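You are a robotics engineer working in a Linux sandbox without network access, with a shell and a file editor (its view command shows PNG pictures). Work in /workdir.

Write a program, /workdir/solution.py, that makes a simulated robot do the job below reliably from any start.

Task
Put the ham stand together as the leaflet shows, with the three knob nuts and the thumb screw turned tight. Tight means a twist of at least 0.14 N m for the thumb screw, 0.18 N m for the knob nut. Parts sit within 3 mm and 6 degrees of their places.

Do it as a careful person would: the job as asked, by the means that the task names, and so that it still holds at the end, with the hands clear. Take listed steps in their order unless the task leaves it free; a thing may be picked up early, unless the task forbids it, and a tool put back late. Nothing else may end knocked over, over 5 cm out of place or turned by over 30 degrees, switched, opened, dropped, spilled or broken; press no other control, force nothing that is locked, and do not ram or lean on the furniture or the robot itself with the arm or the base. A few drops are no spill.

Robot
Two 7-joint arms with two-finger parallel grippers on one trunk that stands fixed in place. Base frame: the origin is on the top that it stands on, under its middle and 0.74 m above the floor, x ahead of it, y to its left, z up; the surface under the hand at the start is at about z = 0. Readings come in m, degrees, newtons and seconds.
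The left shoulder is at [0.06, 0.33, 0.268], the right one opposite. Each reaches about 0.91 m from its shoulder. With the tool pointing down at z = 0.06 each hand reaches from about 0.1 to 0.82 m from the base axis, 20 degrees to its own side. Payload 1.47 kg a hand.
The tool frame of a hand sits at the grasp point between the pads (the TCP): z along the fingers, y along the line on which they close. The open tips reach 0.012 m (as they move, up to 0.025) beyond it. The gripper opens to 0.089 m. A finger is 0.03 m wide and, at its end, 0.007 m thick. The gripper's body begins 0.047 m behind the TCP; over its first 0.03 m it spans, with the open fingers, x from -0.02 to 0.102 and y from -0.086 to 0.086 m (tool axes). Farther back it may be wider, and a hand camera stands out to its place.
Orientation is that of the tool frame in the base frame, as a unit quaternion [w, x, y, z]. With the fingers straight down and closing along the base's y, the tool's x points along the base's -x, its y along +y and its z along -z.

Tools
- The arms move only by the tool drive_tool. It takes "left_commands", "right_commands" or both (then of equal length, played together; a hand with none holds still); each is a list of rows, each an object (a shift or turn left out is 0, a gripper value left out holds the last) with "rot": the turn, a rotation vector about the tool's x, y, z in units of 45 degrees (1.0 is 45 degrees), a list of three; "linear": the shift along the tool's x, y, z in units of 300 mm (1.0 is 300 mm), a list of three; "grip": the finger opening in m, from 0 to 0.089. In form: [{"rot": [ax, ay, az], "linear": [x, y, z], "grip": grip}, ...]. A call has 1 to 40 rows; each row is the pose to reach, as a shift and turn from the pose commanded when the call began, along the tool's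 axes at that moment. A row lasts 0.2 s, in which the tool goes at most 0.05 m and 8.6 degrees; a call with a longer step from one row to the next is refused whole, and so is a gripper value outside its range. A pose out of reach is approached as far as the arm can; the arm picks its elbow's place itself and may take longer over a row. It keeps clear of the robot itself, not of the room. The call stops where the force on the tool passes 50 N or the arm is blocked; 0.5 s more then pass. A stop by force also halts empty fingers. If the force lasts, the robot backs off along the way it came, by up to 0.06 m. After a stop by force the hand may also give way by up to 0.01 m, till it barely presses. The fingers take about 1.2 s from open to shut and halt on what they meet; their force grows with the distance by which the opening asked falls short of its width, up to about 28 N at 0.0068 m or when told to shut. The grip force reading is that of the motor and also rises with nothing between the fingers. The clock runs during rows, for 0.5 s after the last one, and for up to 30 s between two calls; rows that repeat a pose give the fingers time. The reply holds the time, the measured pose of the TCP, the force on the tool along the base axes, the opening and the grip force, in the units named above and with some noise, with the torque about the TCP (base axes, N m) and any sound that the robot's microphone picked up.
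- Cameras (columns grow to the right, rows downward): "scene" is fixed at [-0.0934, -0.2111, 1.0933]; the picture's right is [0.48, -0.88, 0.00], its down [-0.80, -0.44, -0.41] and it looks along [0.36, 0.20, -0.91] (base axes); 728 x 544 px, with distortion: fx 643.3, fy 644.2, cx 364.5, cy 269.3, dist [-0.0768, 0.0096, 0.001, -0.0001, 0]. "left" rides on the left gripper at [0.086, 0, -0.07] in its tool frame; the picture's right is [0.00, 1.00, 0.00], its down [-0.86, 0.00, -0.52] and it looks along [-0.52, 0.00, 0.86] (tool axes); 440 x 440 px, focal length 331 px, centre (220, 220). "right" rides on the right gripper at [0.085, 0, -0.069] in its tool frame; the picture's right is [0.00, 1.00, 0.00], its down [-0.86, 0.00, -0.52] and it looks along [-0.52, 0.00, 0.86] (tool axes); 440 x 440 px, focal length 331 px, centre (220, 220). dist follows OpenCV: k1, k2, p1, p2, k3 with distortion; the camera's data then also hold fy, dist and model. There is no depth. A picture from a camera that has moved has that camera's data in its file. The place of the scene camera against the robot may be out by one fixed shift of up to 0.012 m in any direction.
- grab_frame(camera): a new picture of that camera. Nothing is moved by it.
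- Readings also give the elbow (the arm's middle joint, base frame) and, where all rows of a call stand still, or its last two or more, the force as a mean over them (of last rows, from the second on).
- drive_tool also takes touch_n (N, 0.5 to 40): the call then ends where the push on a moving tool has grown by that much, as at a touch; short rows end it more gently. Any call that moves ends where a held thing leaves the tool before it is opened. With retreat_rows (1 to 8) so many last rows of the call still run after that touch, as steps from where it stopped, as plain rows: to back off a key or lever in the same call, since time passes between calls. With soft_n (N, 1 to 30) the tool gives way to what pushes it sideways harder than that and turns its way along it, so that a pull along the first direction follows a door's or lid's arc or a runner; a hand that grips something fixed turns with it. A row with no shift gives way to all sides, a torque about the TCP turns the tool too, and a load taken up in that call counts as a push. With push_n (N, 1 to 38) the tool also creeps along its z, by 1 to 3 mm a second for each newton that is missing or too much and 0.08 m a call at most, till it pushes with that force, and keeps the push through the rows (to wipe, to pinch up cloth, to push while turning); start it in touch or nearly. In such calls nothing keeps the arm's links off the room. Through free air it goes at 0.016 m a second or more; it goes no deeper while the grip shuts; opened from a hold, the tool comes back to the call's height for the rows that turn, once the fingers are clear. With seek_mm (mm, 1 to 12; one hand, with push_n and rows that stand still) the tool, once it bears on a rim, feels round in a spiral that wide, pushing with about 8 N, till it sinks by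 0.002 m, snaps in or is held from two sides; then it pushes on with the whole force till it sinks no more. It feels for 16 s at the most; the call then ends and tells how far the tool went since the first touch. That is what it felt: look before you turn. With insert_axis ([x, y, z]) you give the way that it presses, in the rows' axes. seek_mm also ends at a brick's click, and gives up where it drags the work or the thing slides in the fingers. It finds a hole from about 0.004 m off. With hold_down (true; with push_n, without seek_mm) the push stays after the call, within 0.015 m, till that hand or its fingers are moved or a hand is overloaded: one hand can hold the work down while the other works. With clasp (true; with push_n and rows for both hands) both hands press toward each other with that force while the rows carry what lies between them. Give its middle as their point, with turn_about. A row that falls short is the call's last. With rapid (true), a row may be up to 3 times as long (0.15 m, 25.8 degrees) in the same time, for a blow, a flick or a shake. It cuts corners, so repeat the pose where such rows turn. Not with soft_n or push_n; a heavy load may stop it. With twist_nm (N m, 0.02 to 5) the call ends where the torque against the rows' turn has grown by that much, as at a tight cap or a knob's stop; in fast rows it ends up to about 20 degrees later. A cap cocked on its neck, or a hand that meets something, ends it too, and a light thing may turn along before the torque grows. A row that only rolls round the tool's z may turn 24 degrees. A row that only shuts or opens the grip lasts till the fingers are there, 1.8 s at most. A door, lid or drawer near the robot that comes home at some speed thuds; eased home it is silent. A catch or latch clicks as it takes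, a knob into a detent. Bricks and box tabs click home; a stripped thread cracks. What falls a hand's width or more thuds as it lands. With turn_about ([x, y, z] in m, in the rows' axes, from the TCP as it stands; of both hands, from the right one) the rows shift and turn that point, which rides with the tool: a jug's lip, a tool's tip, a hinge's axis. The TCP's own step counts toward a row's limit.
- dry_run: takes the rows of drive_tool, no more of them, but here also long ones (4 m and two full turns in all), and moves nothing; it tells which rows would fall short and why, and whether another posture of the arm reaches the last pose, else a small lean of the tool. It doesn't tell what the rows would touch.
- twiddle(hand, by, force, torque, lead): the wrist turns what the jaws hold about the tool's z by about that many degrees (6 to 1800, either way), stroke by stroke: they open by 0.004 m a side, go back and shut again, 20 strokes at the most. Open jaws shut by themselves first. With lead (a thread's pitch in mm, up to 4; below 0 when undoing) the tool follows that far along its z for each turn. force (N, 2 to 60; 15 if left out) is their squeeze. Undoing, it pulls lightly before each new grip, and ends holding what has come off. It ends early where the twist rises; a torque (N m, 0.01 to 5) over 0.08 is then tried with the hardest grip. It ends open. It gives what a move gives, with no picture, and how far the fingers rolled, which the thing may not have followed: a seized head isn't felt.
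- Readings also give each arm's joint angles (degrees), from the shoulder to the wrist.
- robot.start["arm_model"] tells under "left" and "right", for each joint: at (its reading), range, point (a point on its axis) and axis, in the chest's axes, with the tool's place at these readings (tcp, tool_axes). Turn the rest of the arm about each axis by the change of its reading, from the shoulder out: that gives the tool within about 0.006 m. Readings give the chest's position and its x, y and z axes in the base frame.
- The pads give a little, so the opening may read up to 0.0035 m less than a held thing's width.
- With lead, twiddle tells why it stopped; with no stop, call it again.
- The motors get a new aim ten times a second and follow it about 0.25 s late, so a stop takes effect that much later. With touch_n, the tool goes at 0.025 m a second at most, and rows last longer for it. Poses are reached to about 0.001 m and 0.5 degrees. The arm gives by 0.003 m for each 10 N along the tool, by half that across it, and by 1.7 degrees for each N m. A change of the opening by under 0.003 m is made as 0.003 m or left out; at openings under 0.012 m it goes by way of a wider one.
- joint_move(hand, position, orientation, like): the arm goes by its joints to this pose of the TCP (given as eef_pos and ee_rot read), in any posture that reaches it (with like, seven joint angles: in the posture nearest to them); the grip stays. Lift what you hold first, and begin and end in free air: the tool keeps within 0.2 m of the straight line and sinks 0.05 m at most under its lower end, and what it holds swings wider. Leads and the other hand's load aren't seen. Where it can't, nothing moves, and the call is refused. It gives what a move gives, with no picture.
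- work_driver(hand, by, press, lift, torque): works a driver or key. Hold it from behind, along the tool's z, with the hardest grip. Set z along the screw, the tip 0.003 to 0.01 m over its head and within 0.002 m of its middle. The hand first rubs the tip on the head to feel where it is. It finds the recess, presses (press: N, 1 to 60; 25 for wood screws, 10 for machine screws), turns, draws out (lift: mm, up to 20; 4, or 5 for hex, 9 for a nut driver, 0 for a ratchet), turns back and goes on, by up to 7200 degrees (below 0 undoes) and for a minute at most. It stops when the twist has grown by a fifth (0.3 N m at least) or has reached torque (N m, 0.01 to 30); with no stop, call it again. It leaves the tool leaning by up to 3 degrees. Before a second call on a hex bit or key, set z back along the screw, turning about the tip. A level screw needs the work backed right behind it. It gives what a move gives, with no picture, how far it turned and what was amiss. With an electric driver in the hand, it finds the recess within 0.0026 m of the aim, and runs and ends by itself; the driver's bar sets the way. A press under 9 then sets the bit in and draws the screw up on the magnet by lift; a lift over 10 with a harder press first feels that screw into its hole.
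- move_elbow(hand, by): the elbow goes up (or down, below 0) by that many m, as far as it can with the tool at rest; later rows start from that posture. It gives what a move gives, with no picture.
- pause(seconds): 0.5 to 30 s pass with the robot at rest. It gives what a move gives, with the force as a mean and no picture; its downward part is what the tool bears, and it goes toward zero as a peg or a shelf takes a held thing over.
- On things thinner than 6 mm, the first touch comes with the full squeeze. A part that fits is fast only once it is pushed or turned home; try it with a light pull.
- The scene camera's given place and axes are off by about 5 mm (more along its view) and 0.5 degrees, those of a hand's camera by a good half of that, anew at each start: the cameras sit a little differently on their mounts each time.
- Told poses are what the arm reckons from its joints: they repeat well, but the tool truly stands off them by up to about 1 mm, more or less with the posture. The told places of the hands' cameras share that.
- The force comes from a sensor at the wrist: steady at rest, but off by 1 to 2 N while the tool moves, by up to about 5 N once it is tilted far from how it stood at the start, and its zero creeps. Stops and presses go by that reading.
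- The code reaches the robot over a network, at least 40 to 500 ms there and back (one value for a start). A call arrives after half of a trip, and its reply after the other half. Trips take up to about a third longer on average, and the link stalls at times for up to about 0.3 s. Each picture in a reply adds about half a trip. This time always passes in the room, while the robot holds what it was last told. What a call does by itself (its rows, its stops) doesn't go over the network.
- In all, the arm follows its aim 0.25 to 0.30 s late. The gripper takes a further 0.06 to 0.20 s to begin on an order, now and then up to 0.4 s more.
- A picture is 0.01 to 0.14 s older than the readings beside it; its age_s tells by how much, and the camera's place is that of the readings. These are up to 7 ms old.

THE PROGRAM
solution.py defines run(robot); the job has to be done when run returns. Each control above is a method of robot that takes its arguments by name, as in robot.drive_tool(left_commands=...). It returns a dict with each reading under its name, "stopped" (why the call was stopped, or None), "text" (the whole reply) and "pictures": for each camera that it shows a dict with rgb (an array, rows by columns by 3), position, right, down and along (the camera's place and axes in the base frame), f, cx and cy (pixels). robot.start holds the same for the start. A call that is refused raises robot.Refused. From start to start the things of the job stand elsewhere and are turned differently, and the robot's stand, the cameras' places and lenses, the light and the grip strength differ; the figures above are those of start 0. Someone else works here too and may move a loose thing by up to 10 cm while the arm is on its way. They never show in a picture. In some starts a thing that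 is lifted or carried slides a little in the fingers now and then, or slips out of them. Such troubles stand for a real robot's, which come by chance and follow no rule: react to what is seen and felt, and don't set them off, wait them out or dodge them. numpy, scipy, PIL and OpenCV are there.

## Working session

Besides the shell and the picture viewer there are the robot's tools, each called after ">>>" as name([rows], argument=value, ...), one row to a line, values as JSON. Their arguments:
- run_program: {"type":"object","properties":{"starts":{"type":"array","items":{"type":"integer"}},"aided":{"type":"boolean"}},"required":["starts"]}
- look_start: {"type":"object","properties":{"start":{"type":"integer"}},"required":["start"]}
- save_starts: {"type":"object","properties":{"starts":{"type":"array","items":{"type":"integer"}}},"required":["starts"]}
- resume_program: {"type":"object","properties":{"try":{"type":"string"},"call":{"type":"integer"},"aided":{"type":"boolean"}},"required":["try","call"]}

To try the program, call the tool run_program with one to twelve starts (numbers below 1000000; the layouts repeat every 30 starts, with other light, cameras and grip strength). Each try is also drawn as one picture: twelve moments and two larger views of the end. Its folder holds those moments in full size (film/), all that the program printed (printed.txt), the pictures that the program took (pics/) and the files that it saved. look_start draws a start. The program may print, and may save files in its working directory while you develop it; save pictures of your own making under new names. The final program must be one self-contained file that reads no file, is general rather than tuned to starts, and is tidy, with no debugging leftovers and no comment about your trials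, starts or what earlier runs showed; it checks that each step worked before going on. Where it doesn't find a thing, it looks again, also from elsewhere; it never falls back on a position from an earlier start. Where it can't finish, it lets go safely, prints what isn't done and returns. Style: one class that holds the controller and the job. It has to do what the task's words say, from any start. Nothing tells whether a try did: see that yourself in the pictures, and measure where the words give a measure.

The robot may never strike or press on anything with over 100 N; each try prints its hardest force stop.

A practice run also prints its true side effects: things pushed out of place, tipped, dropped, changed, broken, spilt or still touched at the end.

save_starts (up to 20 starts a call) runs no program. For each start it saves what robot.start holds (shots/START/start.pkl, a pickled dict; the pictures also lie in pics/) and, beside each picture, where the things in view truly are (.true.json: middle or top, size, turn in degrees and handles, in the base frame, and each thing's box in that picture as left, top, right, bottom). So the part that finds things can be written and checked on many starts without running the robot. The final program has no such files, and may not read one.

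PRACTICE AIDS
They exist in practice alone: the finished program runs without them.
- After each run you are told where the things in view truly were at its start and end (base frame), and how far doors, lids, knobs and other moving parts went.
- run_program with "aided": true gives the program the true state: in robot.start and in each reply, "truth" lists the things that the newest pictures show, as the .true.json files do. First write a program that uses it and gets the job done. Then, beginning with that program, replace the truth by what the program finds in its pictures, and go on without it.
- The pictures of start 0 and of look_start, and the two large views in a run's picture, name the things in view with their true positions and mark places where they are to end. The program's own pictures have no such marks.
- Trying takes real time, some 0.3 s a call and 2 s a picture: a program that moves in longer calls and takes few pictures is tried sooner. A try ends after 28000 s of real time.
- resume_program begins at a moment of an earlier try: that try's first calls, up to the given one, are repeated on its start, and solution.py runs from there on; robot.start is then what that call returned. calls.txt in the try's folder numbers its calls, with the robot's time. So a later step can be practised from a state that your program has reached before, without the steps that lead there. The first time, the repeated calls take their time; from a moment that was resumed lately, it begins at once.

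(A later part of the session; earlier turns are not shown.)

```bash
cd /workdir; sed -n 420,800p solution.py
```

```text
    shares = [-one[..., 2] / np.maximum(one[..., 3], 2) for one in maps]
    storeys = np.array([sum(weight * cv2.GaussianBlur(share, (0, 0), size * model.radius / CELL)
                            for size, weight in ((0.3, 1.0), (1.0, -0.8))) for share in shares])
    own, spots = storeys.max(0), []
    peaks = own * (own == cv2.dilate(own, np.ones((7, 7))))
    while len(spots) < 4 and peaks.max() > 0.015:
        row, column = np.unravel_index(peaks.argmax(), peaks.shape)
        spots.append(np.r_[CORNER + (column * CELL, row * CELL), heights[storeys[:, row, column].argmax()]])
        cv2.circle(peaks, (int(column), int(row)), round((0.012 + 0.5 * model.radius) / CELL), 0, -1)
    return spots


def painted(model, pose, eye, corner, cell, size, height):
    """The thing as the eye sees it against a level plane: 2 where its colour shows, 1 where another may."""
    points = moved(pose, model.rings) - eye
    flat = eye[:2] + points[:, :2] * (eye[2] - height) / np.maximum(-points[:, 2:], 0.01)
    pixels = np.round((flat - corner) / cell * 8).astype(np.int32)
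    sights, normals = moved(pose, model.centres) - eye, model.normals @ pose[:3, :3].T
    facing = (unit(sights) * normals).sum(1)
    plain = model.plain
    if model.colour == "mirror":
        plain = unit(sights)[:, 2] - 2 * facing * normals[:, 2] > -0.3
    picture = np.zeros((size, size), np.uint8)
    for face in np.argsort(-np.linalg.norm(sights, axis=1)):
        if facing[face] < 0:
            cv2.fillPoly(picture, [pixels[model.ends[face]:model.ends[face + 1]]], 1 + int(plain[face]), shift=3)
    return picture


def matched(model, poses, span, views, clues, rises=(0.0,)):
    """These poses, each shifted by up to span and by one of the rises till its picture agrees best with the views.

    The best comes first. area is how much of the thing the views show, share how far they bear that out (1 at best).
    """
    centre = moved(poses[0], model.middle)
    cell = max(1.3 * MM, model.radius / 22)
    half, play = round(1.35 * model.radius / cell) + 4, round(span / cell)
    corner, size = centre[:2] - half * cell, fft.next_fast_len(2 * (half + play) + 1, True)
    flats = np.array([[flattened(view, clue, corner - play * cell, cell, (size, size), centre[2] + rise)
                       for view, clue in zip(views, clues)] for rise in rises]).transpose(0, 1, 4, 2, 3)
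    used = np.argsort(-flats[:, :, 3].sum((0, 2, 3)))[:3]
    eyes, spectra = [eye_pose(views[k])[:3, 3] for k in used], fft.rfft2(flats[:, used, :3])
    found = []
    for pose in poses:
        pictures = [painted(model, pose, eye, corner, cell, 2 * half + 1, centre[2]) for eye in eyes]
        patterns = np.array([[picture == 2, picture == 1, (cv2.dilate(picture, np.ones((7, 7))) > 0) & (picture == 0)]
                             for picture in pictures], np.float32)
        gains = fft.irfft2((spectra * fft.rfft2(patterns, (size, size)).conj()).sum((1, 2)), (size, size))
        gains = gains[:, :2 * play + 1, :2 * play + 1]
        gains[moved(pose, model.corners)[:, 2].min() + rises < -0.004 - 0.1 * model.radius] = -1e9
        storey, row, column = np.unravel_index(gains.argmax(), gains.shape)
        judged = patterns[:, 0] + patterns[:, 1] * bool(model.trim)
        shown = flats[storey, used, 3, row:row + 2 * half + 1, column:column + 2 * half + 1] * judged
        area = max(shown.sum(), 0.6 * judged[0].sum(), 1)
        found.append(Record(pose=shift((column - play) * cell, (row - play) * cell, rises[storey]) @ pose,
                            area=area, share=gains.max() / area))
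    return sorted(found, key=lambda match: -match.share * match.area)


def resting_matches(model, spot, views, clues):
    """For each way that the thing can rest, the best match near a spot."""
    found = []
    for rest in model.rests:
        yaws = np.arange(0, 360 / (model.turns if abs(rest[2, 2]) > 0.99 else 1), 15)
        match = matched(model, [shift(*spot) @ turn(z=yaw) @ rest for yaw in yaws], 0.012 + 0.6 * model.radius, views, clues)[0]
        if match.share > 0.1:
            middle = moved(match.pose, model.middle)
            found.append(matched(model, [swung(match.pose, middle, yaw) for yaw in range(-9, 10, 3)],
                                 0.004 + 0.15 * model.radius, views, clues)[0].pose)
    return found


def tumbled_matches(model, spot, views, clues):
    """The best matches near a spot that differ from each other, with the thing turned any way."""
    spins = {tilt: math.ceil(0.1 + 19.8 * math.sin(math.radians(tilt)) / model.turns) for tilt in range(0, 181, 18)}
    poses = [shift(*spot) @ turn(z=yaw) @ turn(y=tilt) @ turn(z=spin) @ shift(*-model.middle)
             for tilt, count in spins.items() for yaw in range(0, 360, 18)
             for spin in np.linspace(0, 360 / model.turns, count, False)]
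    stride, found = 0.003 + 0.08 * model.radius, []
    for match in matched(model, poses, 0.012 + 0.5 * model.radius, views, clues, stride * np.arange(-2, 5))[:300]:
        if len(found) < 12 and all(apart(match.pose @ twin, other.pose)[1] > 30 for other in found for twin in model.twins):
            found.append(match)
    for angle in (9, 4):
        found = [matched(model, [swung(match.pose, moved(match.pose, model.middle), *spin)
                                 for spin in itertools.product((0, -angle, angle), repeat=3)],
                         stride, views, clues, stride * angle / 18 * np.arange(-1, 2))[0] for match in found]
    return [match.pose for match in found if match.share > 0]


def hidden(points, eye, things):
    """Which points have one of the things between them and the eye."""
    covered = np.zeros(len(points), bool)
    sights = unit(points - eye)
    for thing in things:
        offset = moved(thing.pose, thing.shape.middle) - eye
        near = np.flatnonzero(np.linalg.norm(np.cross(sights, offset), axis=1) < thing.shape.radius)
        planes = thing.shape.planes
        local = inverse(thing.pose)
        start = moved(local, points[near]) @ planes[..., :3].transpose(0, 2, 1) + planes[:, None, :, 3] + 0.3 * MM
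        end = (planes[..., :3] @ moved(local, eye) + planes[..., 3] + 0.3 * MM)[:, None]
        crossing = start / np.where(start == end, 1e-12, start - end)
        enter = np.where(start > 0, np.where(end > 0, 2, crossing), 0).max(2)
        leave = np.where(end > 0, crossing, 1).min(2)
        covered[near] |= (enter < leave).any(0)
    return covered


def edge_samples(view, thing, others, reach):
    """The thing's edges that this view should show, each with the edges that lie across it in the picture."""
    eye = eye_pose(view)
    edges = thing.shape.edges
    sights = moved(inverse(thing.pose), eye[:3, 3]) - edges[:, :3]
    one, other = (sights * edges[:, 6:9]).sum(1) > 0, (sights * edges[:, 9:12]).sum(1) > 0
    points = moved(thing.pose, edges[:, :3])
    pixels, depth = projected(view, points)
    shown = np.where(edges[:, 13] > 0, one ^ other, one | other) & (depth > 0.02)
    shown &= ((pixels > 3) & (pixels < np.array(view.rgb.shape[1::-1]) - 4)).all(1)
    shown[shown] = ~hidden(points[shown], eye[:3, 3], [thing] + [other for other in others if other is not thing])
    if not shown.any():
        return None
    edges, points, pixels, depth, contour = edges[shown], points[shown], pixels[shown], depth[shown], (one ^ other)[shown]
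    slopes = (view.focal * eye[:3, :2].T - (pixels - view.centre)[..., None] * eye[:3, 2]) / depth[:, None, None]
    along = (slopes @ (edges[:, 3:6] @ thing.pose[:3, :3].T)[..., None])[..., 0]
    across = unit(along)[:, ::-1] * (-1, 1)
    offsets = np.arange(-reach - 1, reach + 1.1, 0.5)
    line = pixels[:, None] + offsets[:, None] * across[:, None]
    light = sum(cv2.remap(view.light, (line + step * unit(along)[:, None]).astype(np.float32), None, cv2.INTER_CUBIC,
                          borderMode=cv2.BORDER_REPLICATE) for step in (-1.5, 0, 1.5)).clip(0) / 3
    change, felt = (np.linalg.norm(profile[:, 2:] - profile[:, :-2], axis=2) for profile in (light, light ** 0.23))
    before, peak, after = change[:, :-2], change[:, 1:-1], change[:, 2:]
    strength = np.where((peak > before) & (peak >= after), 1 - FAINT ** 2 / (felt[:, 1:-1] ** 2 + FAINT ** 2), 0)
    places = offsets[2:-2] + 0.25 * np.clip((after - before) / np.maximum(2 * peak - before - after, 1e-9), -2, 2)
    best = np.argsort(-strength, axis=1)[:, :3 + reach // 3]
    return Record(points=points, slopes=(across[:, None] @ slopes)[:, 0], contour=contour,
                  lengths=np.linalg.norm(along, axis=1) * edges[:, 12],
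                  places=np.take_along_axis(places, best, 1), strengths=np.take_along_axis(strength, best, 1))


def joined(samples):
    return Record(**{name: np.concatenate([vars(sample)[name] for sample in samples]) for name in vars(samples[0])})


def levers(samples, pivot):
    """How far each sample moves across its edge, in pixels, for a small shift and turn of this frame."""
    return np.hstack([samples.slopes @ pivot[:3, :3], np.cross(samples.points - pivot[:3, 3], samples.slopes) @ pivot[:3, :3]])


def stepped(step):
    return shift(*step[:3]) @ turn(*np.degrees(step[3:]))


def best_step(samples, lever, unsure, step, starts, widths):
    """The step, out from these starts, that lays the samples best on the picture's edges without straying far."""
    weights = samples.lengths * np.where(samples.contour, 0.25, 0.15)
    every = np.arange(len(weights))
    limit = math.ceil(np.abs(samples.places).max() + 2 * widths[0])
    offsets = np.arange(-limit, limit + 0.1, 0.25)
    for width in widths:
        pulls = samples.strengths[:, None] * np.exp(-0.5 * ((offsets[:, None] - samples.places[:, None]) / width) ** 2)
        aims, pulls = np.take_along_axis(samples.places, pulls.argmax(2), 1), pulls.max(2) * weights[:, None]
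        for repeat in range(4):
            cells = np.clip(np.round(((starts - step) @ lever.T + limit) * 4).astype(int), 0, len(offsets) - 1)
            merit = pulls[every, cells].sum(1) - 0.5 * ((starts / unsure) ** 2).sum(1)
            kept = np.argsort(-merit)[:40]
            starts, cells = starts[kept], cells[kept]
            if repeat < 3:
                pulled = lever.T * (pulls[every, cells] / width ** 2)[:, None]
                starts = np.linalg.solve(pulled @ lever + np.diag(unsure ** -2),
                                         pulled @ (aims[every, cells] + lever @ step)[..., None])[..., 0]
    return starts[0]


def fitted(thing, views, others, unsure, pivot=None):
    """The thing's pose by its edges. unsure is along and about the pivot's axes: upright ones at its foot if none.

    support is the share of its edges that the pictures show there, length how many pixels of them are in view.
    """
    if pivot is None:
        pivot = shift(*moved(thing.pose, thing.shape.middle)[:2], moved(thing.pose, thing.shape.corners)[:, 2].min())
    trial = Record(**{**vars(thing), "support": 0.0, "length": 0.0})
    nearest = min(np.linalg.norm(moved(thing.pose, thing.shape.middle) - view.told[:3, 3]) for view in views)
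    stray = (unsure[:3].max() + 0.5 * unsure[3:].max() * thing.shape.radius) * views[0].focal / nearest
    step, chance = np.zeros(6), np.random.default_rng(0)
    for reach, count in ((int(np.clip(2.5 * stray, 4, 45)), 1500), (6, 1), (3, 1), (3, 0)):
        samples = [edge_samples(view, trial, [other for other in [*others, *view.riders] if other is not thing], reach)
                   for view in views]
        if not any(samples):
            return trial
        samples = joined([sample for sample in samples if sample])
        if count:
            starts = step + chance.normal(size=(count, 6)) * unsure * np.linspace(0, 1.4, count)[:, None]
            step = best_step(samples, levers(samples, pivot @ shift(*step[:3])), unsure, step, starts,
                             np.geomspace(max(reach / 6, 1.0), 0.8, 2 + reach // 15))
            trial.pose = pivot @ stepped(step) @ inverse(pivot) @ thing.pose
    weights = samples.lengths * np.where(samples.contour, 1.0, 0.6)
    trial.length = weights.sum()
    trial.support = weights @ (samples.strengths * np.exp(-0.5 * samples.places ** 2)).max(1) / trial.length
    return trial


def calibrate(views, things):
    """Finds how a camera really sits on its hand, from its fingers and from things that several of its views show."""
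    camera, fingers = views[0].camera, views[0].riders[0]
    seen = fitted(fingers, views[:1], [], spread(3, 3, 3, 0.01, 0.01, 0.01), fingers.pose).pose
    camera.error = inverse(views[0].told) @ fingers.pose @ inverse(seen) @ eye_pose(views[0])
    things = [Record(shape=thing.shape, pose=thing.pose) for thing in things]
    unsure = np.concatenate([spread(3, 3, 3, 0.25, 0.25, 0.25)] + [spread(5, 5, 0.5, 0.1, 0.1, 2)] * len(things))
    done = np.zeros(len(unsure))
    for reach in (9, 5, 3):
        parts, rows = [], []
        for view in views:
            shown = [*things, view.riders[0]]
            for k, thing in enumerate(shown):
                samples = edge_samples(view, thing, shown, reach)
                if samples:
                    lever = np.zeros((len(samples.points), len(shown) + 1, 6))
                    lever[:, 0], lever[:, 1 + k] = -levers(samples, eye_pose(view)), levers(samples, thing.pose)
                    parts.append(samples)
                    rows.append(lever[:, :-1].reshape(len(lever), -1))
        total = best_step(joined(parts), np.vstack(rows), unsure, done, done[None], (reach / 2.5, reach / 4))
        steps, done = (total - done).reshape(-1, 6), total
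        camera.error = camera.error @ stepped(steps[0])
        for thing, step in zip(things, steps[1:]):
            thing.pose = thing.pose @ stepped(step)


def picture_pose(picture):
    return frame([picture["right"], picture["down"], picture["along"]], picture["position"])


def new_view(picture, camera, position, width):
    """A hand camera's picture, taken with the TCP at this position. Its riders are what goes along with the hand."""
    tool = picture_pose(picture) @ inverse(camera.mount)
    tool[:3, 3] = position
    light = cv2.GaussianBlur((picture["rgb"].astype(np.float32) / 255) ** 2.2, (0, 0), 0.6)
    return Record(rgb=picture["rgb"], light=light, colours=None, camera=camera, told=tool @ camera.mount,
                  focal=picture["f"], centre=np.array([picture["cx"], picture["cy"]]) - 0.5,
                  tool=tool, riders=[Record(shape=finger_shape(round(width, 4)), pose=tool)])


def floor_at(spot, known):
    """The point of the table, or of the board's top, that would bear a loose thing at this spot."""
    over = any(depth_outside(thing.shape.planes, moved(inverse(thing.pose), np.array([[*spot[:2], 0.01]]))).min() < 0
               for thing in known if thing.kind == "board")
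    return np.r_[spot[:2], 0.026 * over]


def settled(thing, known, tolerance):
    """The nearest pose in which the thing rests on what is under it, if that is within a tolerance; else its own."""
    model = thing.shape
    pose = max((thing.pose @ twin for twin in model.twins), key=lambda one: round(one[2, 2]))
    rest = max((rest @ twin for rest in model.rests for twin in model.twins), key=lambda one: one[2, :3] @ pose[2, :3])
    level = turn(z=heading(pose @ inverse(rest))) @ rest
    level = shift(*floor_at(moved(pose, model.middle), known) - moved(level, model.middle) * (1, 1, 0)) @ level
    return level if np.abs(moved(level - pose, model.corners)).max() < tolerance else pose


def best_fit(kind, resting, tumbled, views, clues, known):
    """The best fit from some poses that rest on a level and some that may not, with a merit of up to 3."""
    model, fits = SHAPES[kind], []
    loose = 2 + 30 * model.radius
    if kind in REVERSALS:
        resting, tumbled = (poses + [pose @ REVERSALS[kind] for pose in poses[:4]] for poses in (resting, tumbled))
    for pose in resting:
        fits.append(fitted(thing_at(kind, pose), views, known, spread(loose, loose, 1.5, 0.5, 0.5, 4)))
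        fits[-1].pose = settled(fits[-1], known, 1.0)
        fits[-1].bonus = 0.08 if tumbled else 0.2 * (pose[2, 2] > 0.99)
    for pose in tumbled:
        fits.append(fitted(thing_at(kind, pose), views, known, spread(3, 3, 3, 4, 4, 4), shift(*moved(pose, model.middle))))
        fits[-1].pose, fits[-1].bonus = settled(fits[-1], known, 0.002), 0.0
    for fit in fits:
        match = matched(model, [fit.pose], 0.004 + 0.03 * model.radius, views, clues)[0]
        under_table = max(0.0, -MM - moved(fit.pose, model.corners)[:, 2].min())
        fit.area, fit.share = match.area, match.share - 60 * under_table
        fit.merit = fit.share + 2 * (fit.support * fit.length + 40) / (fit.length + 100)
    area, length = max(fit.area for fit in fits), max(1, *[fit.length for fit in fits])
    return max(fits, key=lambda fit: fit.share * fit.area / area + 2 * (fit.support - 0.5) * fit.length / length + fit.bonus)


def searched(kind, views, known, outline, guesses=None):
    """The best match for a thing of this kind among what the known things leave unexplained, or None.

    Given a list of guesses at its pose, even an empty one, the thing may also lie tilted or on top of others.
    """
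    model, fallen = SHAPES[kind], guesses is not None
    for view in views:
        view.colours = view.colours or colour_shares(view)
    clues = [evidence(view, model, known, outline) for view in views]
    heights = min(model.middle[2], 0.02) + np.array([0, 0.025, 0.05] if fallen else [0])
    groups = [(resting_matches(model, floor_at(spot, known), views, clues),
               tumbled_matches(model, spot, views, clues) if fallen else [])
              for spot in likely_spots(model, views, clues, heights)]
    fits = [best_fit(kind, *group, views, clues, known) for group in groups + [([], guesses or [])] if any(map(len, group))]
    best = max((fit for fit in fits if fit.merit > 1.65), key=lambda fit: fit.merit, default=None)
    if best and kind == "hoop":
        return best_fit(kind, [], [best.pose @ spin for spin in RING_TURNS], views, clues, known)
    return best


# --------------------------------------------------------------------------------- arms and grips

WIDEST = 0.089
DOWN = turn(y=180)


def arm_from(model, chest):
    axes, points = unit(np.array(model["axis"])), np.array(model["point"]) + chest
    twists = np.zeros((7, 4, 4))
    twists[:, :3, :3], twists[:, :3, 3] = np.cross(np.eye(3), axes[:, None]), np.cross(points, axes)
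    return Record(at=np.array(model["at"]), limits=np.array(model["range"]), axes=axes, points=points, twists=twists,
                  home=frame(model["tool_axes"], np.array(model["tcp"]) + chest), shoulder=points[0],
                  span=np.linalg.norm(points[3] - points[1]) + np.linalg.norm(points[5] - points[3]))


def forward(arm, joints):
    """For rows of joint angles: the tool's poses, and a point on each joint's axis with its direction."""
    angles = np.radians(joints - arm.at).T[..., None, None]
    steps = EYE + np.sin(angles) * arm.twists[:, None] + (1 - np.cos(angles)) * (arm.twists @ arm.twists)[:, None]
    chain = np.stack(list(itertools.accumulate(steps, np.matmul)), 1)
    return (chain[:, -1] @ arm.home, (chain[..., :3, :3] @ arm.points[..., None])[..., 0] + chain[..., :3, 3],
            (chain[..., :3, :3] @ arm.axes[..., None])[..., 0])


def postures(arm, poses):
    """Elbow-up joint angles for these tool poses, and how much strain each means (infinite: out of reach)."""
    wrists = poses[:, :3, 3] - 0.25 * poses[:, :3, 2] - arm.shoulder
    joints = np.tile([0.0, -20, 0, 100, 0, 80, 0], (len(poses), 1))
    joints[:, 0] = np.degrees(np.arctan2(wrists[:, 1], wrists[:, 0])) * arm.axes[0, 2]
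    roll = inverse(forward(arm, joints)[0]) @ poses
    sense = arm.axes[6] @ arm.home[:3, 2]
    joints[:, 6] = sense * np.degrees(np.arctan2(roll[:, 1, 0] - roll[:, 0, 1], roll[:, 0, 0] + roll[:, 1, 1]))
    free = [0, 1, 3, 4, 5, 6]
    for _ in range(14):
        tools, points, axes = forward(arm, joints)
        error = np.hstack([poses[:, :3, 3] - tools[:, :3, 3], 0.15 * np.cross(tools[:, :3, :3], poses[:, :3, :3], axis=1).sum(2)])
        slopes = np.dstack([np.cross(axes, tools[:, None, :3, 3] - points), 0.3 * axes])[:, free]
        step = np.linalg.solve(slopes @ slopes.transpose(0, 2, 1) + 1e-4 * np.eye(6), slopes @ error[..., None])[..., 0]
        joints[:, free] += np.degrees(step * np.minimum(1, 0.4 / (np.abs(step).max(1, keepdims=True) + 1e-9)))
    joints[:, 6] = (joints[:, 6] + 180) % 360 - 180
    slack = np.minimum(joints - arm.limits[:, 0], arm.limits[:, 1] - joints) - (15, 5, 0, 2, 15, 8, 15)
    stretch = arm.span - 0.006 - np.linalg.norm(points[:, 5] - arm.shoulder, axis=1)
    strain = np.exp(-np.abs(slack.min(1)) / 10) + np.exp(-np.abs(stretch) / 0.02) + (joints[:, 4] / 90) ** 2
    fine = (np.linalg.norm(error, axis=1) < 5e-4) & (slack.min(1) > 0) & (stretch > 0) & (joints[:, 5] > 10)
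    return joints, np.where(fine, strain, np.inf)


@functools.lru_cache(maxsize=64)
def hand_balls(width, opening):
    """Balls (middle and radius, in the tool frame) that cover a hand which works between these two openings."""
    inner, tip = opening / 2 / MM, finger_reach(width) / MM
    elbow_y, elbow_z = np.array(knuckle(opening)) / MM
    side = [(x, inner + 3.8, tip - z, 3.8) for x in (-11.5, -4, 4, 11.5) for z in (3.8, 11)]
    side += [(x, inner + 7, tip - z, 7) for x in (-9, 0, 9) for z in (18, 28, 38)]
    side += [(x, y, z, 11) for x in (-6, 6) for y, z in ((inner + 14, tip - 48), (inner + 21, tip - 60), (elbow_y, elbow_z))]
    side += [(0, (elbow_y + 35) / 2, (elbow_z - 90) / 2, 17), (0, 27, -71, 25), (0, 22, -100, 31), (0, 10, -132, 40)]
    middle = [(0, 0, -71, 25), (0, 0, -165, 50), (0, 0, -205, 50), (0, 0, -250, 52), (-42, 0, -91, 21), (-42, 0, -110, 21),
              (92, 0, -81, 21), (71, 0, -98, 11), (54, 0, -113, 11)]
    return np.vstack([side, np.array(side) * (1, -1, 1, 1), middle]) * MM


def box_distance(thing, points):
    """How far these points are from the box round a thing."""
    local = moved(inverse(thing.pose), points)
    return np.linalg.norm(local - np.clip(local, thing.shape.corners.min(0), thing.shape.corners.max(0)), axis=-1)


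def clearance(arm, joints, balls, things):
    """For each posture, the least room between the arm, with these balls on its tool, and the things or the table."""
    tools, points, _ = forward(arm, joints)
    forearm = points[:, None, 3] + np.linspace(0, 1, 7)[:, None] * (points[:, 5] - points[:, 3])[:, None]
    centres = np.concatenate([balls[:, :3] @ tools[:, :3, :3].transpose(0, 2, 1) + tools[:, None, :3, 3], forearm], 1)
    radii = np.broadcast_to(np.r_[balls[:, 3], 0.07, 0.075, 0.075, 0.07, 0.06, 0.055, 0.055], centres.shape[:2])
    room = np.minimum(centres[..., 2] - radii + 0.004, 0.04)
    for thing in things:
        boxed = box_distance(thing, centres) - radii
        near = boxed < room
        closer = depth_outside(thing.shape.planes, moved(inverse(thing.pose), centres[near])).min(1) - radii[near]
        room[near] = np.minimum(room[near], np.maximum(boxed[near], closer))
    return room.min(1)
```

```bash
cd /workdir; sed -n 800,1200p solution.py
```

```text
def effort(arm, poses, balls, things, margin):
    """For each tool pose, what speaks against it: the arm's strain and a lack of room (infinite: it can't be)."""
    joints, costs = postures(arm, poses)
    reached = np.isfinite(costs)
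    if reached.any():
        room = clearance(arm, joints[reached], balls, things)
        costs[reached] += np.where(room > margin, 2 * np.exp(-room.clip(margin) / 0.006), np.inf)
    return costs


def hold(point, across, width, depth, dislike=0.0):
    """The grips that close across a point of a part, from every side; the fingertips go past it by depth."""
    point, width, across = np.array(point) * MM, width * MM, unit(np.array(across, float))
    down = unit(across * across[2] - (0, 0, 1))
    middle = frame([np.cross(across, down), across, down], point)
    return [Record(pose=middle @ turn(y=pitch) @ turn(z=roll) @ shift(z=depth * MM - finger_reach(width)), point=point,
                   width=width, dislike=dislike) for pitch in range(0, 360, 15) for roll in (0, 180)]


def holds(point, across, width, depth, shallow, dislike=0.0):
    """Grips at a depth, and shallower ones for where there is no room for those."""
    return hold(point, across, width, depth, dislike) + hold(point, across, width, shallow, dislike + 0.5)


def knob_holds(height, width):
    return [grip for across in circle(2, sides=24)[:12] for grip in holds((0, 0, height), (*across, 0), width, 5, 0)]


X, Y = (1, 0, 0), (0, 1, 0)
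GRIPS = {
    "board": hold((60, 0, 35), X, 48, 5),
    "column": hold((0, 0, 70), X, 30, 13) + holds((0, 0, 70), Y, 30, 13, 4),
    "block": [grip for x in (-25, 0, 35) for grip in holds((x, 0, 11), Y, 50, 6, 0, abs(x + 25) / 200)],
    "cradle": holds((0, 0, 28), X, 44, 6, 0)
    + [grip for x in (-13, 13) for y in (-1, 1) for grip in hold((x, y * 44.5, 56.2), (0, -y * 0.675, 0.738), 4, 9, 1.5)],
    "arm": [grip for z in (111, 14) for across in (X, Y) for grip in holds((0, 0, z), across, 22, 14, 3)],
    "hoop": hold((0, 0, 108), X, 22, 10) + holds((0, 0, 69.5), Y, 78, 4, -1, 1.0),
    "dish": hold((0, 0, 18), X, 55.6, 6)
    + [grip for side in (-1, 1) for grip in hold((side * 26.7, 0, 18), X, 2.3, 6, 0.3)
       + hold((0, side * 53.7, 18), Y, 2.3, 6, 2.0) + hold((0, side * 53.7, 21), Y, 2.3, 3, 2.5)],
    "nut": knob_holds(12, 31),
    "screw": knob_holds(31, 32),
}


def opening_for(width):
    return min(width + 0.016, WIDEST)


@functools.lru_cache(maxsize=None)
def grips_of(kind):
    """The grips of a kind that the open hand can slide onto."""
    def free(grip):
        balls = np.vstack([hand_balls(grip.width, opening_for(grip.width)) - (0, 0, back, 0) for back in (0, 0.015, 0.03, 0.05)])
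        return (depth_outside(SHAPES[kind].planes, moved(grip.pose, balls[:, :3])).min(1) > balls[:, 3] + MM).all()
    return [grip for grip in GRIPS[kind] if free(grip)]


def squared_up(grip, tool):
    """The grip that results when the fingers close on a part from this tool pose, given in the part's frame."""
    across = grip.pose[:3, 1]
    pose = shift(*grip.point) @ turn(*np.degrees(np.cross(tool[:3, 1], across))) @ shift(*-grip.point) @ tool
    return Record(**{**vars(grip), "pose": shift(*across * (across @ (grip.point - pose[:3, 3]))) @ pose})


def longest_run(costs, most):
    """The start and length of the longest stretch of finite costs round a circle, and the cheapest of those."""
    twice = np.r_[costs, costs]
    for length in range(most, 0, -1):
        sums = [twice[start:start + length].mean() for start in range(len(costs))]
        if np.isfinite(min(sums)):
            return int(np.argmin(sums)), length
    return 0, 0


def lean(poses):
    """How far these tool poses are from pointing straight down, in degrees."""
    return np.degrees(np.arccos(np.clip(-poses[..., 2, 2], -1, 1)))


def line(start, end, stride=0.045, swing=8.0):
    """Rows that lead straight from one pose to another."""
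    distance, angle = apart(start, end)
    return between(start, end, max(1, math.ceil(distance / stride), math.ceil(angle / swing)))


def sweep(arm, start, end):
    """Rows that lead from one posture to another by the joints."""
    fine = forward(arm, np.linspace(start, end, 21))[0]
    longest = max(max(distance / 0.044, angle / 7.8) for distance, angle in map(apart, fine, fine[1:]))
    return list(forward(arm, np.linspace(start, end, math.ceil(20 * longest + 1e-6) + 1)[1:])[0])


def raised(arm, pose, height, balls, things):
    """The pose lifted to a height, as straight as the arm's reach and the room allow; None if it can't get there."""
    rise, inward = height - pose[2, 3], unit(np.r_[arm.shoulder[:2] - pose[:2, 3], 0])
    if rise < MM:
        return pose
    best, most = None, -np.inf
    for pull, side in ((0, 0), (0.3, 0), (0.6, 0), (1, 0), (-0.5, 0), (0.3, 0.4), (0.3, -0.4)):
        slant = inward * pull + np.cross(inward, (0, 0, side)) + (0, 0, 1)
        way = np.array([shift(*slant * up) @ pose for up in np.linspace(0, rise, 7)])
        joints, strain = postures(arm, way)
        if np.isfinite(strain[-1]):
            room = clearance(arm, joints, balls, things)
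            if room.min() > min(room[0], 0.01) - MM:
                return way[-1]
            if room.min() > most:
                best, most = way[-1], room.min()
    return best


def route(arm, start, goal, balls, things, margin):
    """The rows of the best way between two poses: up, over by the joints, and down. There are none if it lacks room."""
    best, least = [], np.inf
    for height in sorted({0.0, start[2, 3], goal[2, 3], *np.arange(0.12, 0.56, 0.04)}):
        first, last = (raised(arm, pose, height, balls, things) for pose in (start, goal))
        if first is None or last is None:
            continue
        poses = [start, *line(start, first), *sweep(arm, *postures(arm, np.array([first, last]))[0]), *line(last, goal)]
        rows = [row for before, row in zip(poses, poses[1:]) if not np.allclose(row, before, atol=1e-4)] or [goal]
        if len(rows) > least:
            break
        fine = np.array([start, *[pose for pair in zip([start, *rows], rows) for pose in between(*pair, 2)]])
        room = clearance(arm, postures(arm, fine)[0], balls, things)
        gone = np.r_[0, np.cumsum(np.linalg.norm(np.diff(fine[:, :3, 3], axis=0), axis=1))]
        wanted = np.minimum(0.025, np.minimum(room[0] + 0.15 * gone, room[-1] + 0.15 * (gone[-1] - gone)) - 0.002)
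        cost = len(rows) + 3000 * max(0.0, (wanted - room).max())
        if cost < least and (room > np.minimum(wanted - 0.002, margin)).all():
            best, least = rows, cost
    return best


# ---------------------------------------------------------------------------------------- the job

def leaflet_step(name, kind, on, seat, entry, twist=0.0):
    """The part sits at seat in the frame of what it is on, entry below where the two first meet. A knob has a least twist."""
    return Record(name=name, kind=kind, on=on, seat=shift(*np.array(seat) * MM), entry=entry * MM, twist=twist)


STEPS = (leaflet_step("column", "column", "board", (-135, 0, 26), 17),
         leaflet_step("first knob nut", "nut", "board", (*STUDS[0], 31), 12, 0.2),
         leaflet_step("second knob nut", "nut", "board", (*STUDS[1], 31), 12, 0.2),
         leaflet_step("cradle block", "block", "board", (90, 0, 26), 32),
         leaflet_step("third knob nut", "nut", "board", (*STUDS[2], 46), 12, 0.2),
         leaflet_step("swivel cradle", "cradle", "cradle block", (45, 0, 2), 18),
         leaflet_step("square arm", "arm", "column", (0, 0, 5), 80),
         leaflet_step("hoop", "hoop", "square arm", (0, 0, 99), 26),
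         leaflet_step("thumb screw", "screw", "hoop", (0, 0, 98), 16, 0.16),
         leaflet_step("drip dish", "dish", "board", (-45, 0, 20), 6))
RACK = {"arm": shift(-0.05, 0, 0.004) @ turn(z=90), "hoop": shift(0.035, 0, 0.006) @ turn(z=90)}
SEARCH_ORDER = ("column", "hoop", "block", "dish", "cradle", "arm", "screw", "nut")
OUTLOOKS = ((0.42, (-60, -25, 10, 45)), (0.32, (-80, -40, 0, 40, 80)), (0.5, (-45, -10, 25, 60)))  # reach, bearings
PITCH = 1.25 * MM
PARKED, SWIVEL = 85, 55  # the bearing of a waiting hand, and how much farther its broad shoulder is turned
NOTCH = 7.5  # degrees between the poses of a turning stroke
HOVER = 0.08  # how far back from a grip the hand first looks at the part
LIFT = 0.05
SQUEEZE = 0.011  # by how much the opening asked for falls short of a gripped width
PLAY = 4.5  # degrees by which the square arm can turn in the column, either way
MARGIN = 0.002  # the room that plans keep round the hand, as long as there are such plans
TRIES = 16


def destination(poses, rise, stroke=0, watched=None):
    """Poses that would all do for a part, with the room wanted above them and for turning it on to the next ones.

    watched is a point that the hand's camera has to see from there.
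    """
    return Record(poses=np.array(poses), rise=rise, stroke=stroke, watched=watched)


class HamStand:
    """Finds the parts and mounts them in the leaflet's order. One hand works while the other is parked."""

    def __init__(self, robot):
        self.robot, self.state = robot, robot.start
        chest = np.array(self.state["chest position"])
        self.arms = {hand: arm_from(self.state["arm_model"][hand], chest) for hand in HANDS}
        self.cameras = {hand: Record(mount=inverse(self.tool(hand)) @ picture_pose(self.state["pictures"][hand]), error=EYE)
                        for hand in HANDS}
        self.own = [thing_at("pole", EYE)] + [thing_at("mount", shift(*arm.shoulder[:2])) for arm in self.arms.values()]
        self.fixtures, self.loose, self.mounted, self.done = [], [], {}, set()
        self.hand, self.held, self.outline = "right", None, None
        self.balked, self.margin = [], MARGIN

    # ------------------------------------------------------------------------------ what is where

    def things(self, *but):
        """Everything but what the hand holds."""
        everything = [*self.own, *self.fixtures, *self.mounted.values(), *self.loose]
        return [thing for thing in everything if all(thing is not one for one in (self.held, *but))]

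    def facing(self, hand, bearing):
        """The frame on the table under a hand's shoulder, turned outward by this bearing."""
        shoulder = self.arms[hand].shoulder
        return shift(*shoulder[:2]) @ turn(z=bearing * np.sign(shoulder[1]))

    def parked(self, hand):
        """The other arm, as it stands while this hand works."""
        other, = set(HANDS) - {hand}
        return [thing_at("upper arm", self.facing(other, PARKED + SWIVEL)), thing_at("forearm", self.facing(other, PARKED))]

    def parts(self, kind):
        return [part for part in self.loose if part.kind == kind]

    def aboard(self, parts):
        """Those of these loose parts that have fallen onto the board."""
        return [part for part in parts if floor_at(moved(part.pose, part.shape.middle), self.mounted.values())[2]]

    def note(self, thing, pose):
        """Notes a thing's new pose; what is mounted goes along with the board."""
        change = pose @ inverse(thing.pose)
        for one in self.mounted.values() if thing.kind == "board" else [thing]:
            one.pose = change @ one.pose

    def seat(self, step):
        return self.mounted[step.on].pose @ step.seat

    def seats(self, step):
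        """The poses in which the step's part sits right, in the tightening sense."""
        ways = [turn(z=-yaw) for yaw in range(0, 360, 15)] if step.twist else SHAPES[step.kind].twins
        return destination(self.seat(step) @ ways, step.entry + LIFT, 2 if step.twist else 0, self.seat(step)[:, 3])

    def assume(self, step, height=0.0):
        """Notes a step's part as being so far over its seat; a knob keeps its turn."""
        part, seat = self.mounted[step.name], self.seat(step)
        part.pose = seat @ shift(z=height) @ turn(z=heading(inverse(seat) @ part.pose) if step.twist else 0)

    # ------------------------------------------------------------------------------------- moving

    def tool(self, hand=None):
        hand = hand or self.hand
        w, x, y, z = self.state[hand + "_ee_rot"]
        return frame(Rotation.from_quat([x, y, z, w]).as_matrix().T, self.state[hand + "_eef_pos"])

    def reading(self, name):
        return np.array(self.state[f"{self.hand}_{name}"])

    def call(self, control, **arguments):
        """Runs one of the robot's controls, and keeps track of what the hand holds."""
        self.state = getattr(self.robot, control)(**arguments)
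        if self.held:
            self.note(self.held, self.tool() @ inverse(self.held.grip.pose))
            if self.reading("width") < self.held.grip.width - 0.007 or "left the tool" in (self.state["stopped"] or ""):
                part, self.held = self.held, None
                part.pose, part.lost = shift(z=part.home[2, 3] - part.pose[2, 3]) @ part.pose, True
                raise RuntimeError(f"the {part.kind} slipped out of the fingers")

    def drive(self, poses, openings=(), **options):
        """Leads the working hand through these poses, a row each. Tells why it stopped early, if it did."""
        base, waiting = self.tool(), list(itertools.zip_longest(poses, openings))
        while waiting:
            rows = []
            for pose, opening in itertools.takewhile(lambda row: apart(base, row[0])[1] < 172, waiting[:40]):
                change = inverse(base) @ pose
                rows.append({"rot": (rotation_vector(change) / 45).tolist(), "linear": (change[:3, 3] / 0.3).tolist()})
                if opening is not None:
                    rows[-1]["grip"] = float(opening)
            self.call("drive_tool", **{self.hand + "_commands": rows}, **options)
            if self.state["stopped"]:
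                return self.state["stopped"]
            base, waiting = waiting[len(rows) - 1][0], waiting[len(rows):]
        return None

    def go(self, poses, goal, opening=None):
        """Moves through free air towards a goal. A hand that falls short goes back a little, and shuns that goal."""
        way = [self.tool(), *line(self.tool(), poses[0]), *poses[1:]]
        stopped = self.drive([*way[1:], way[-1]], [opening])
        gaps = [np.dot(apart(self.tool(), pose), (1, 0.002)) for pose in way]
        if stopped or gaps[-1] > 0.012:
            self.balked.append((self.hand, goal))
            back = way[max(np.argmin(gaps) - 1, 0)::-1][:3]
            self.drive(line(self.tool(), back[0]) + back[1:])
            raise RuntimeError(f"the {self.hand} hand fell short of a pose: {stopped or 'out of reach'}")

    def move(self, pose, stride=0.03):
        self.go(line(self.tool(), pose, stride), pose)

    def feel(self, pose, force, stride=0.005):
        """Goes slowly and straight to a pose. Tells whether it touched something on the way."""
        return bool(self.drive(line(self.tool(), pose, stride) + [pose], touch_n=force))

    def press(self, poses, force, **options):
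        """Leads the hand through these poses while it presses straight down."""
        self.drive(poses, push_n=force, insert_axis=(-self.tool()[2, :3]).tolist(), **options)

    def fingers(self, opening):
        self.drive([self.tool()], [opening])

    def balls(self, opening=None):
        """The balls that cover the working hand and what it holds."""
        width = round(float(self.reading("width")), 3)
        balls = np.vstack([hand_balls(one, one) for one in {width, opening or width}])
        if self.held:
            edges = self.held.shape.edges[:, :3]
            points = moved(inverse(self.held.grip.pose), edges[::max(1, len(edges) // 60)])
            balls = np.vstack([balls, np.c_[points, np.full(len(points), 0.003)]])
        return balls

    def repose(self, pose, swivel=0):
        """Goes by the joints to a pose, into the elbow-up posture that all planning takes for granted, if the robot can.

        An upright upper arm can also be swivelled outward, while the forearm stays.
        """
        like = postures(self.arms[self.hand], pose[None])[0][0] + (-swivel, 0, swivel, 0, 0, 0, 0)
        if swivel:
            pose = forward(self.arms[self.hand], like[None])[0][0]
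        x, y, z, w = Rotation.from_matrix(pose[:3, :3]).as_quat().tolist()
        with contextlib.suppress(self.robot.Refused):
            self.call("joint_move", hand=self.hand, position=pose[:3, 3].tolist(), orientation=[w, x, y, z], like=like.tolist())

    def travel(self, goal, opening=None):
        """Goes to a pose round all that is in the way, and raises the elbow again wherever it has strayed."""
        arm, things = self.arms[self.hand], self.things() + self.parked(self.hand)
        rows = route(arm, self.tool(), goal, self.balls(opening), things, 0.0 if self.balked else 0.006)
        if not rows:
            self.balked.append((self.hand, goal))
            raise RuntimeError(f"there is no free way for the {self.hand} hand")
        for leg in np.array_split(rows, math.ceil(len(rows) / 18)):
            self.go(leg, goal, opening)
            change = np.linspace(self.reading("joint angles"), postures(arm, leg[-1:])[0][0], 7)
            if abs(change[0, 2]) > 25 and clearance(arm, change, self.balls(), things).min() > 0.012:
                self.repose(leg[-1])

    def outlook(self, reach, bearing):
        """The pose from which the hand sees the table round its shoulder."""
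        eye = self.facing(self.hand, bearing) @ shift(reach, 0, 0.55) @ turn(z=180) @ turn(y=23) @ DOWN
        return eye @ shift(*-self.cameras[self.hand].mount[:3, 3])

    def park(self):
        """Folds the arm up beside its shoulder, where it is out of the other's way and reaches out little."""
        pose = self.facing(self.hand, PARKED) @ shift(0.3, 0, 0.555) @ turn(y=20) @ turn(z=180) @ DOWN
        self.travel(pose)
        self.repose(pose, SWIVEL)

    def take_turn(self, hand):
        if hand != self.hand:
            self.park()
            self.hand = hand
            self.repose(self.tool())

    def unfold(self):
        """Leaves the right arm parked, and the left one over the table."""
        self.repose(self.outlook(0.42, 45))
        self.park()
        self.hand = "left"
        self.repose(self.outlook(0.42, -25))

    # ------------------------------------------------------------------------------------ looking

    def look(self):
        picture = self.robot.grab_frame(camera=self.hand)["pictures"][self.hand]
        view = new_view(picture, self.cameras[self.hand], self.reading("eef_pos"), float(self.reading("width")))
        if self.held:
            view.riders.append(thing_at(self.held.kind, view.tool @ inverse(self.held.grip.pose)))
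        return view

    def survey(self):
        """Finds everything on the table anew, and looks again from elsewhere while something is missing."""
        views = []
        for reach, bearings in OUTLOOKS:
            for hand in sorted(HANDS, key=lambda one: one != self.hand):
                order = bearings if hand == self.hand else bearings[::-1]
                self.take_turn(hand)
                for bearing in order:
                    self.travel(self.outlook(reach, bearing), WIDEST)
                    views.append(self.look())
            if self.take_stock(views):
                return
        if "board" not in self.mounted or self.mounted["board"].lost:
            raise RuntimeError("the board is not to be seen")

    def take_stock(self, views):
        """Lists what these views show. Tells whether nothing is missing."""
        by_camera = [[view for view in views if view.camera is camera] for camera in self.cameras.values()]
        uncalibrated = [own for own in by_camera if own[0].camera.error is EYE]
        for own in by_camera:
            own[0].camera.table = table_light(own)
        self.outline = table_outline(table_map(views))
        self.fixtures, self.loose = [], []
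        found = searched("board", views, self.own, self.outline)
        if not found:
            return False
        board = self.mounted.setdefault("board", found)
        self.note(board, found.pose)
        for kind in ("leaflet", "tray", "rack"):
            self.fixtures += filter(None, [searched(kind, views, self.things(), self.outline)])
        for own in uncalibrated:
            calibrate(own, [board, *self.fixtures])
        wanted = [step.kind for step in STEPS if step.name not in self.mounted]
        self.loose = [part for part in self.racked(views) if part.kind in wanted]
        for kind in SEARCH_ORDER:
            for _ in range(wanted.count(kind) - len(self.parts(kind))):
                found = searched(kind, views, self.things(), self.outline)
                if not found and len(views) > 2 * len(OUTLOOKS[0][1]):
                    found = searched(kind, views, self.things(), self.outline, [])
                self.loose += filter(None, [found])
        for own in uncalibrated:
            calibrate(own, [board, *self.fixtures, *self.loose])
```

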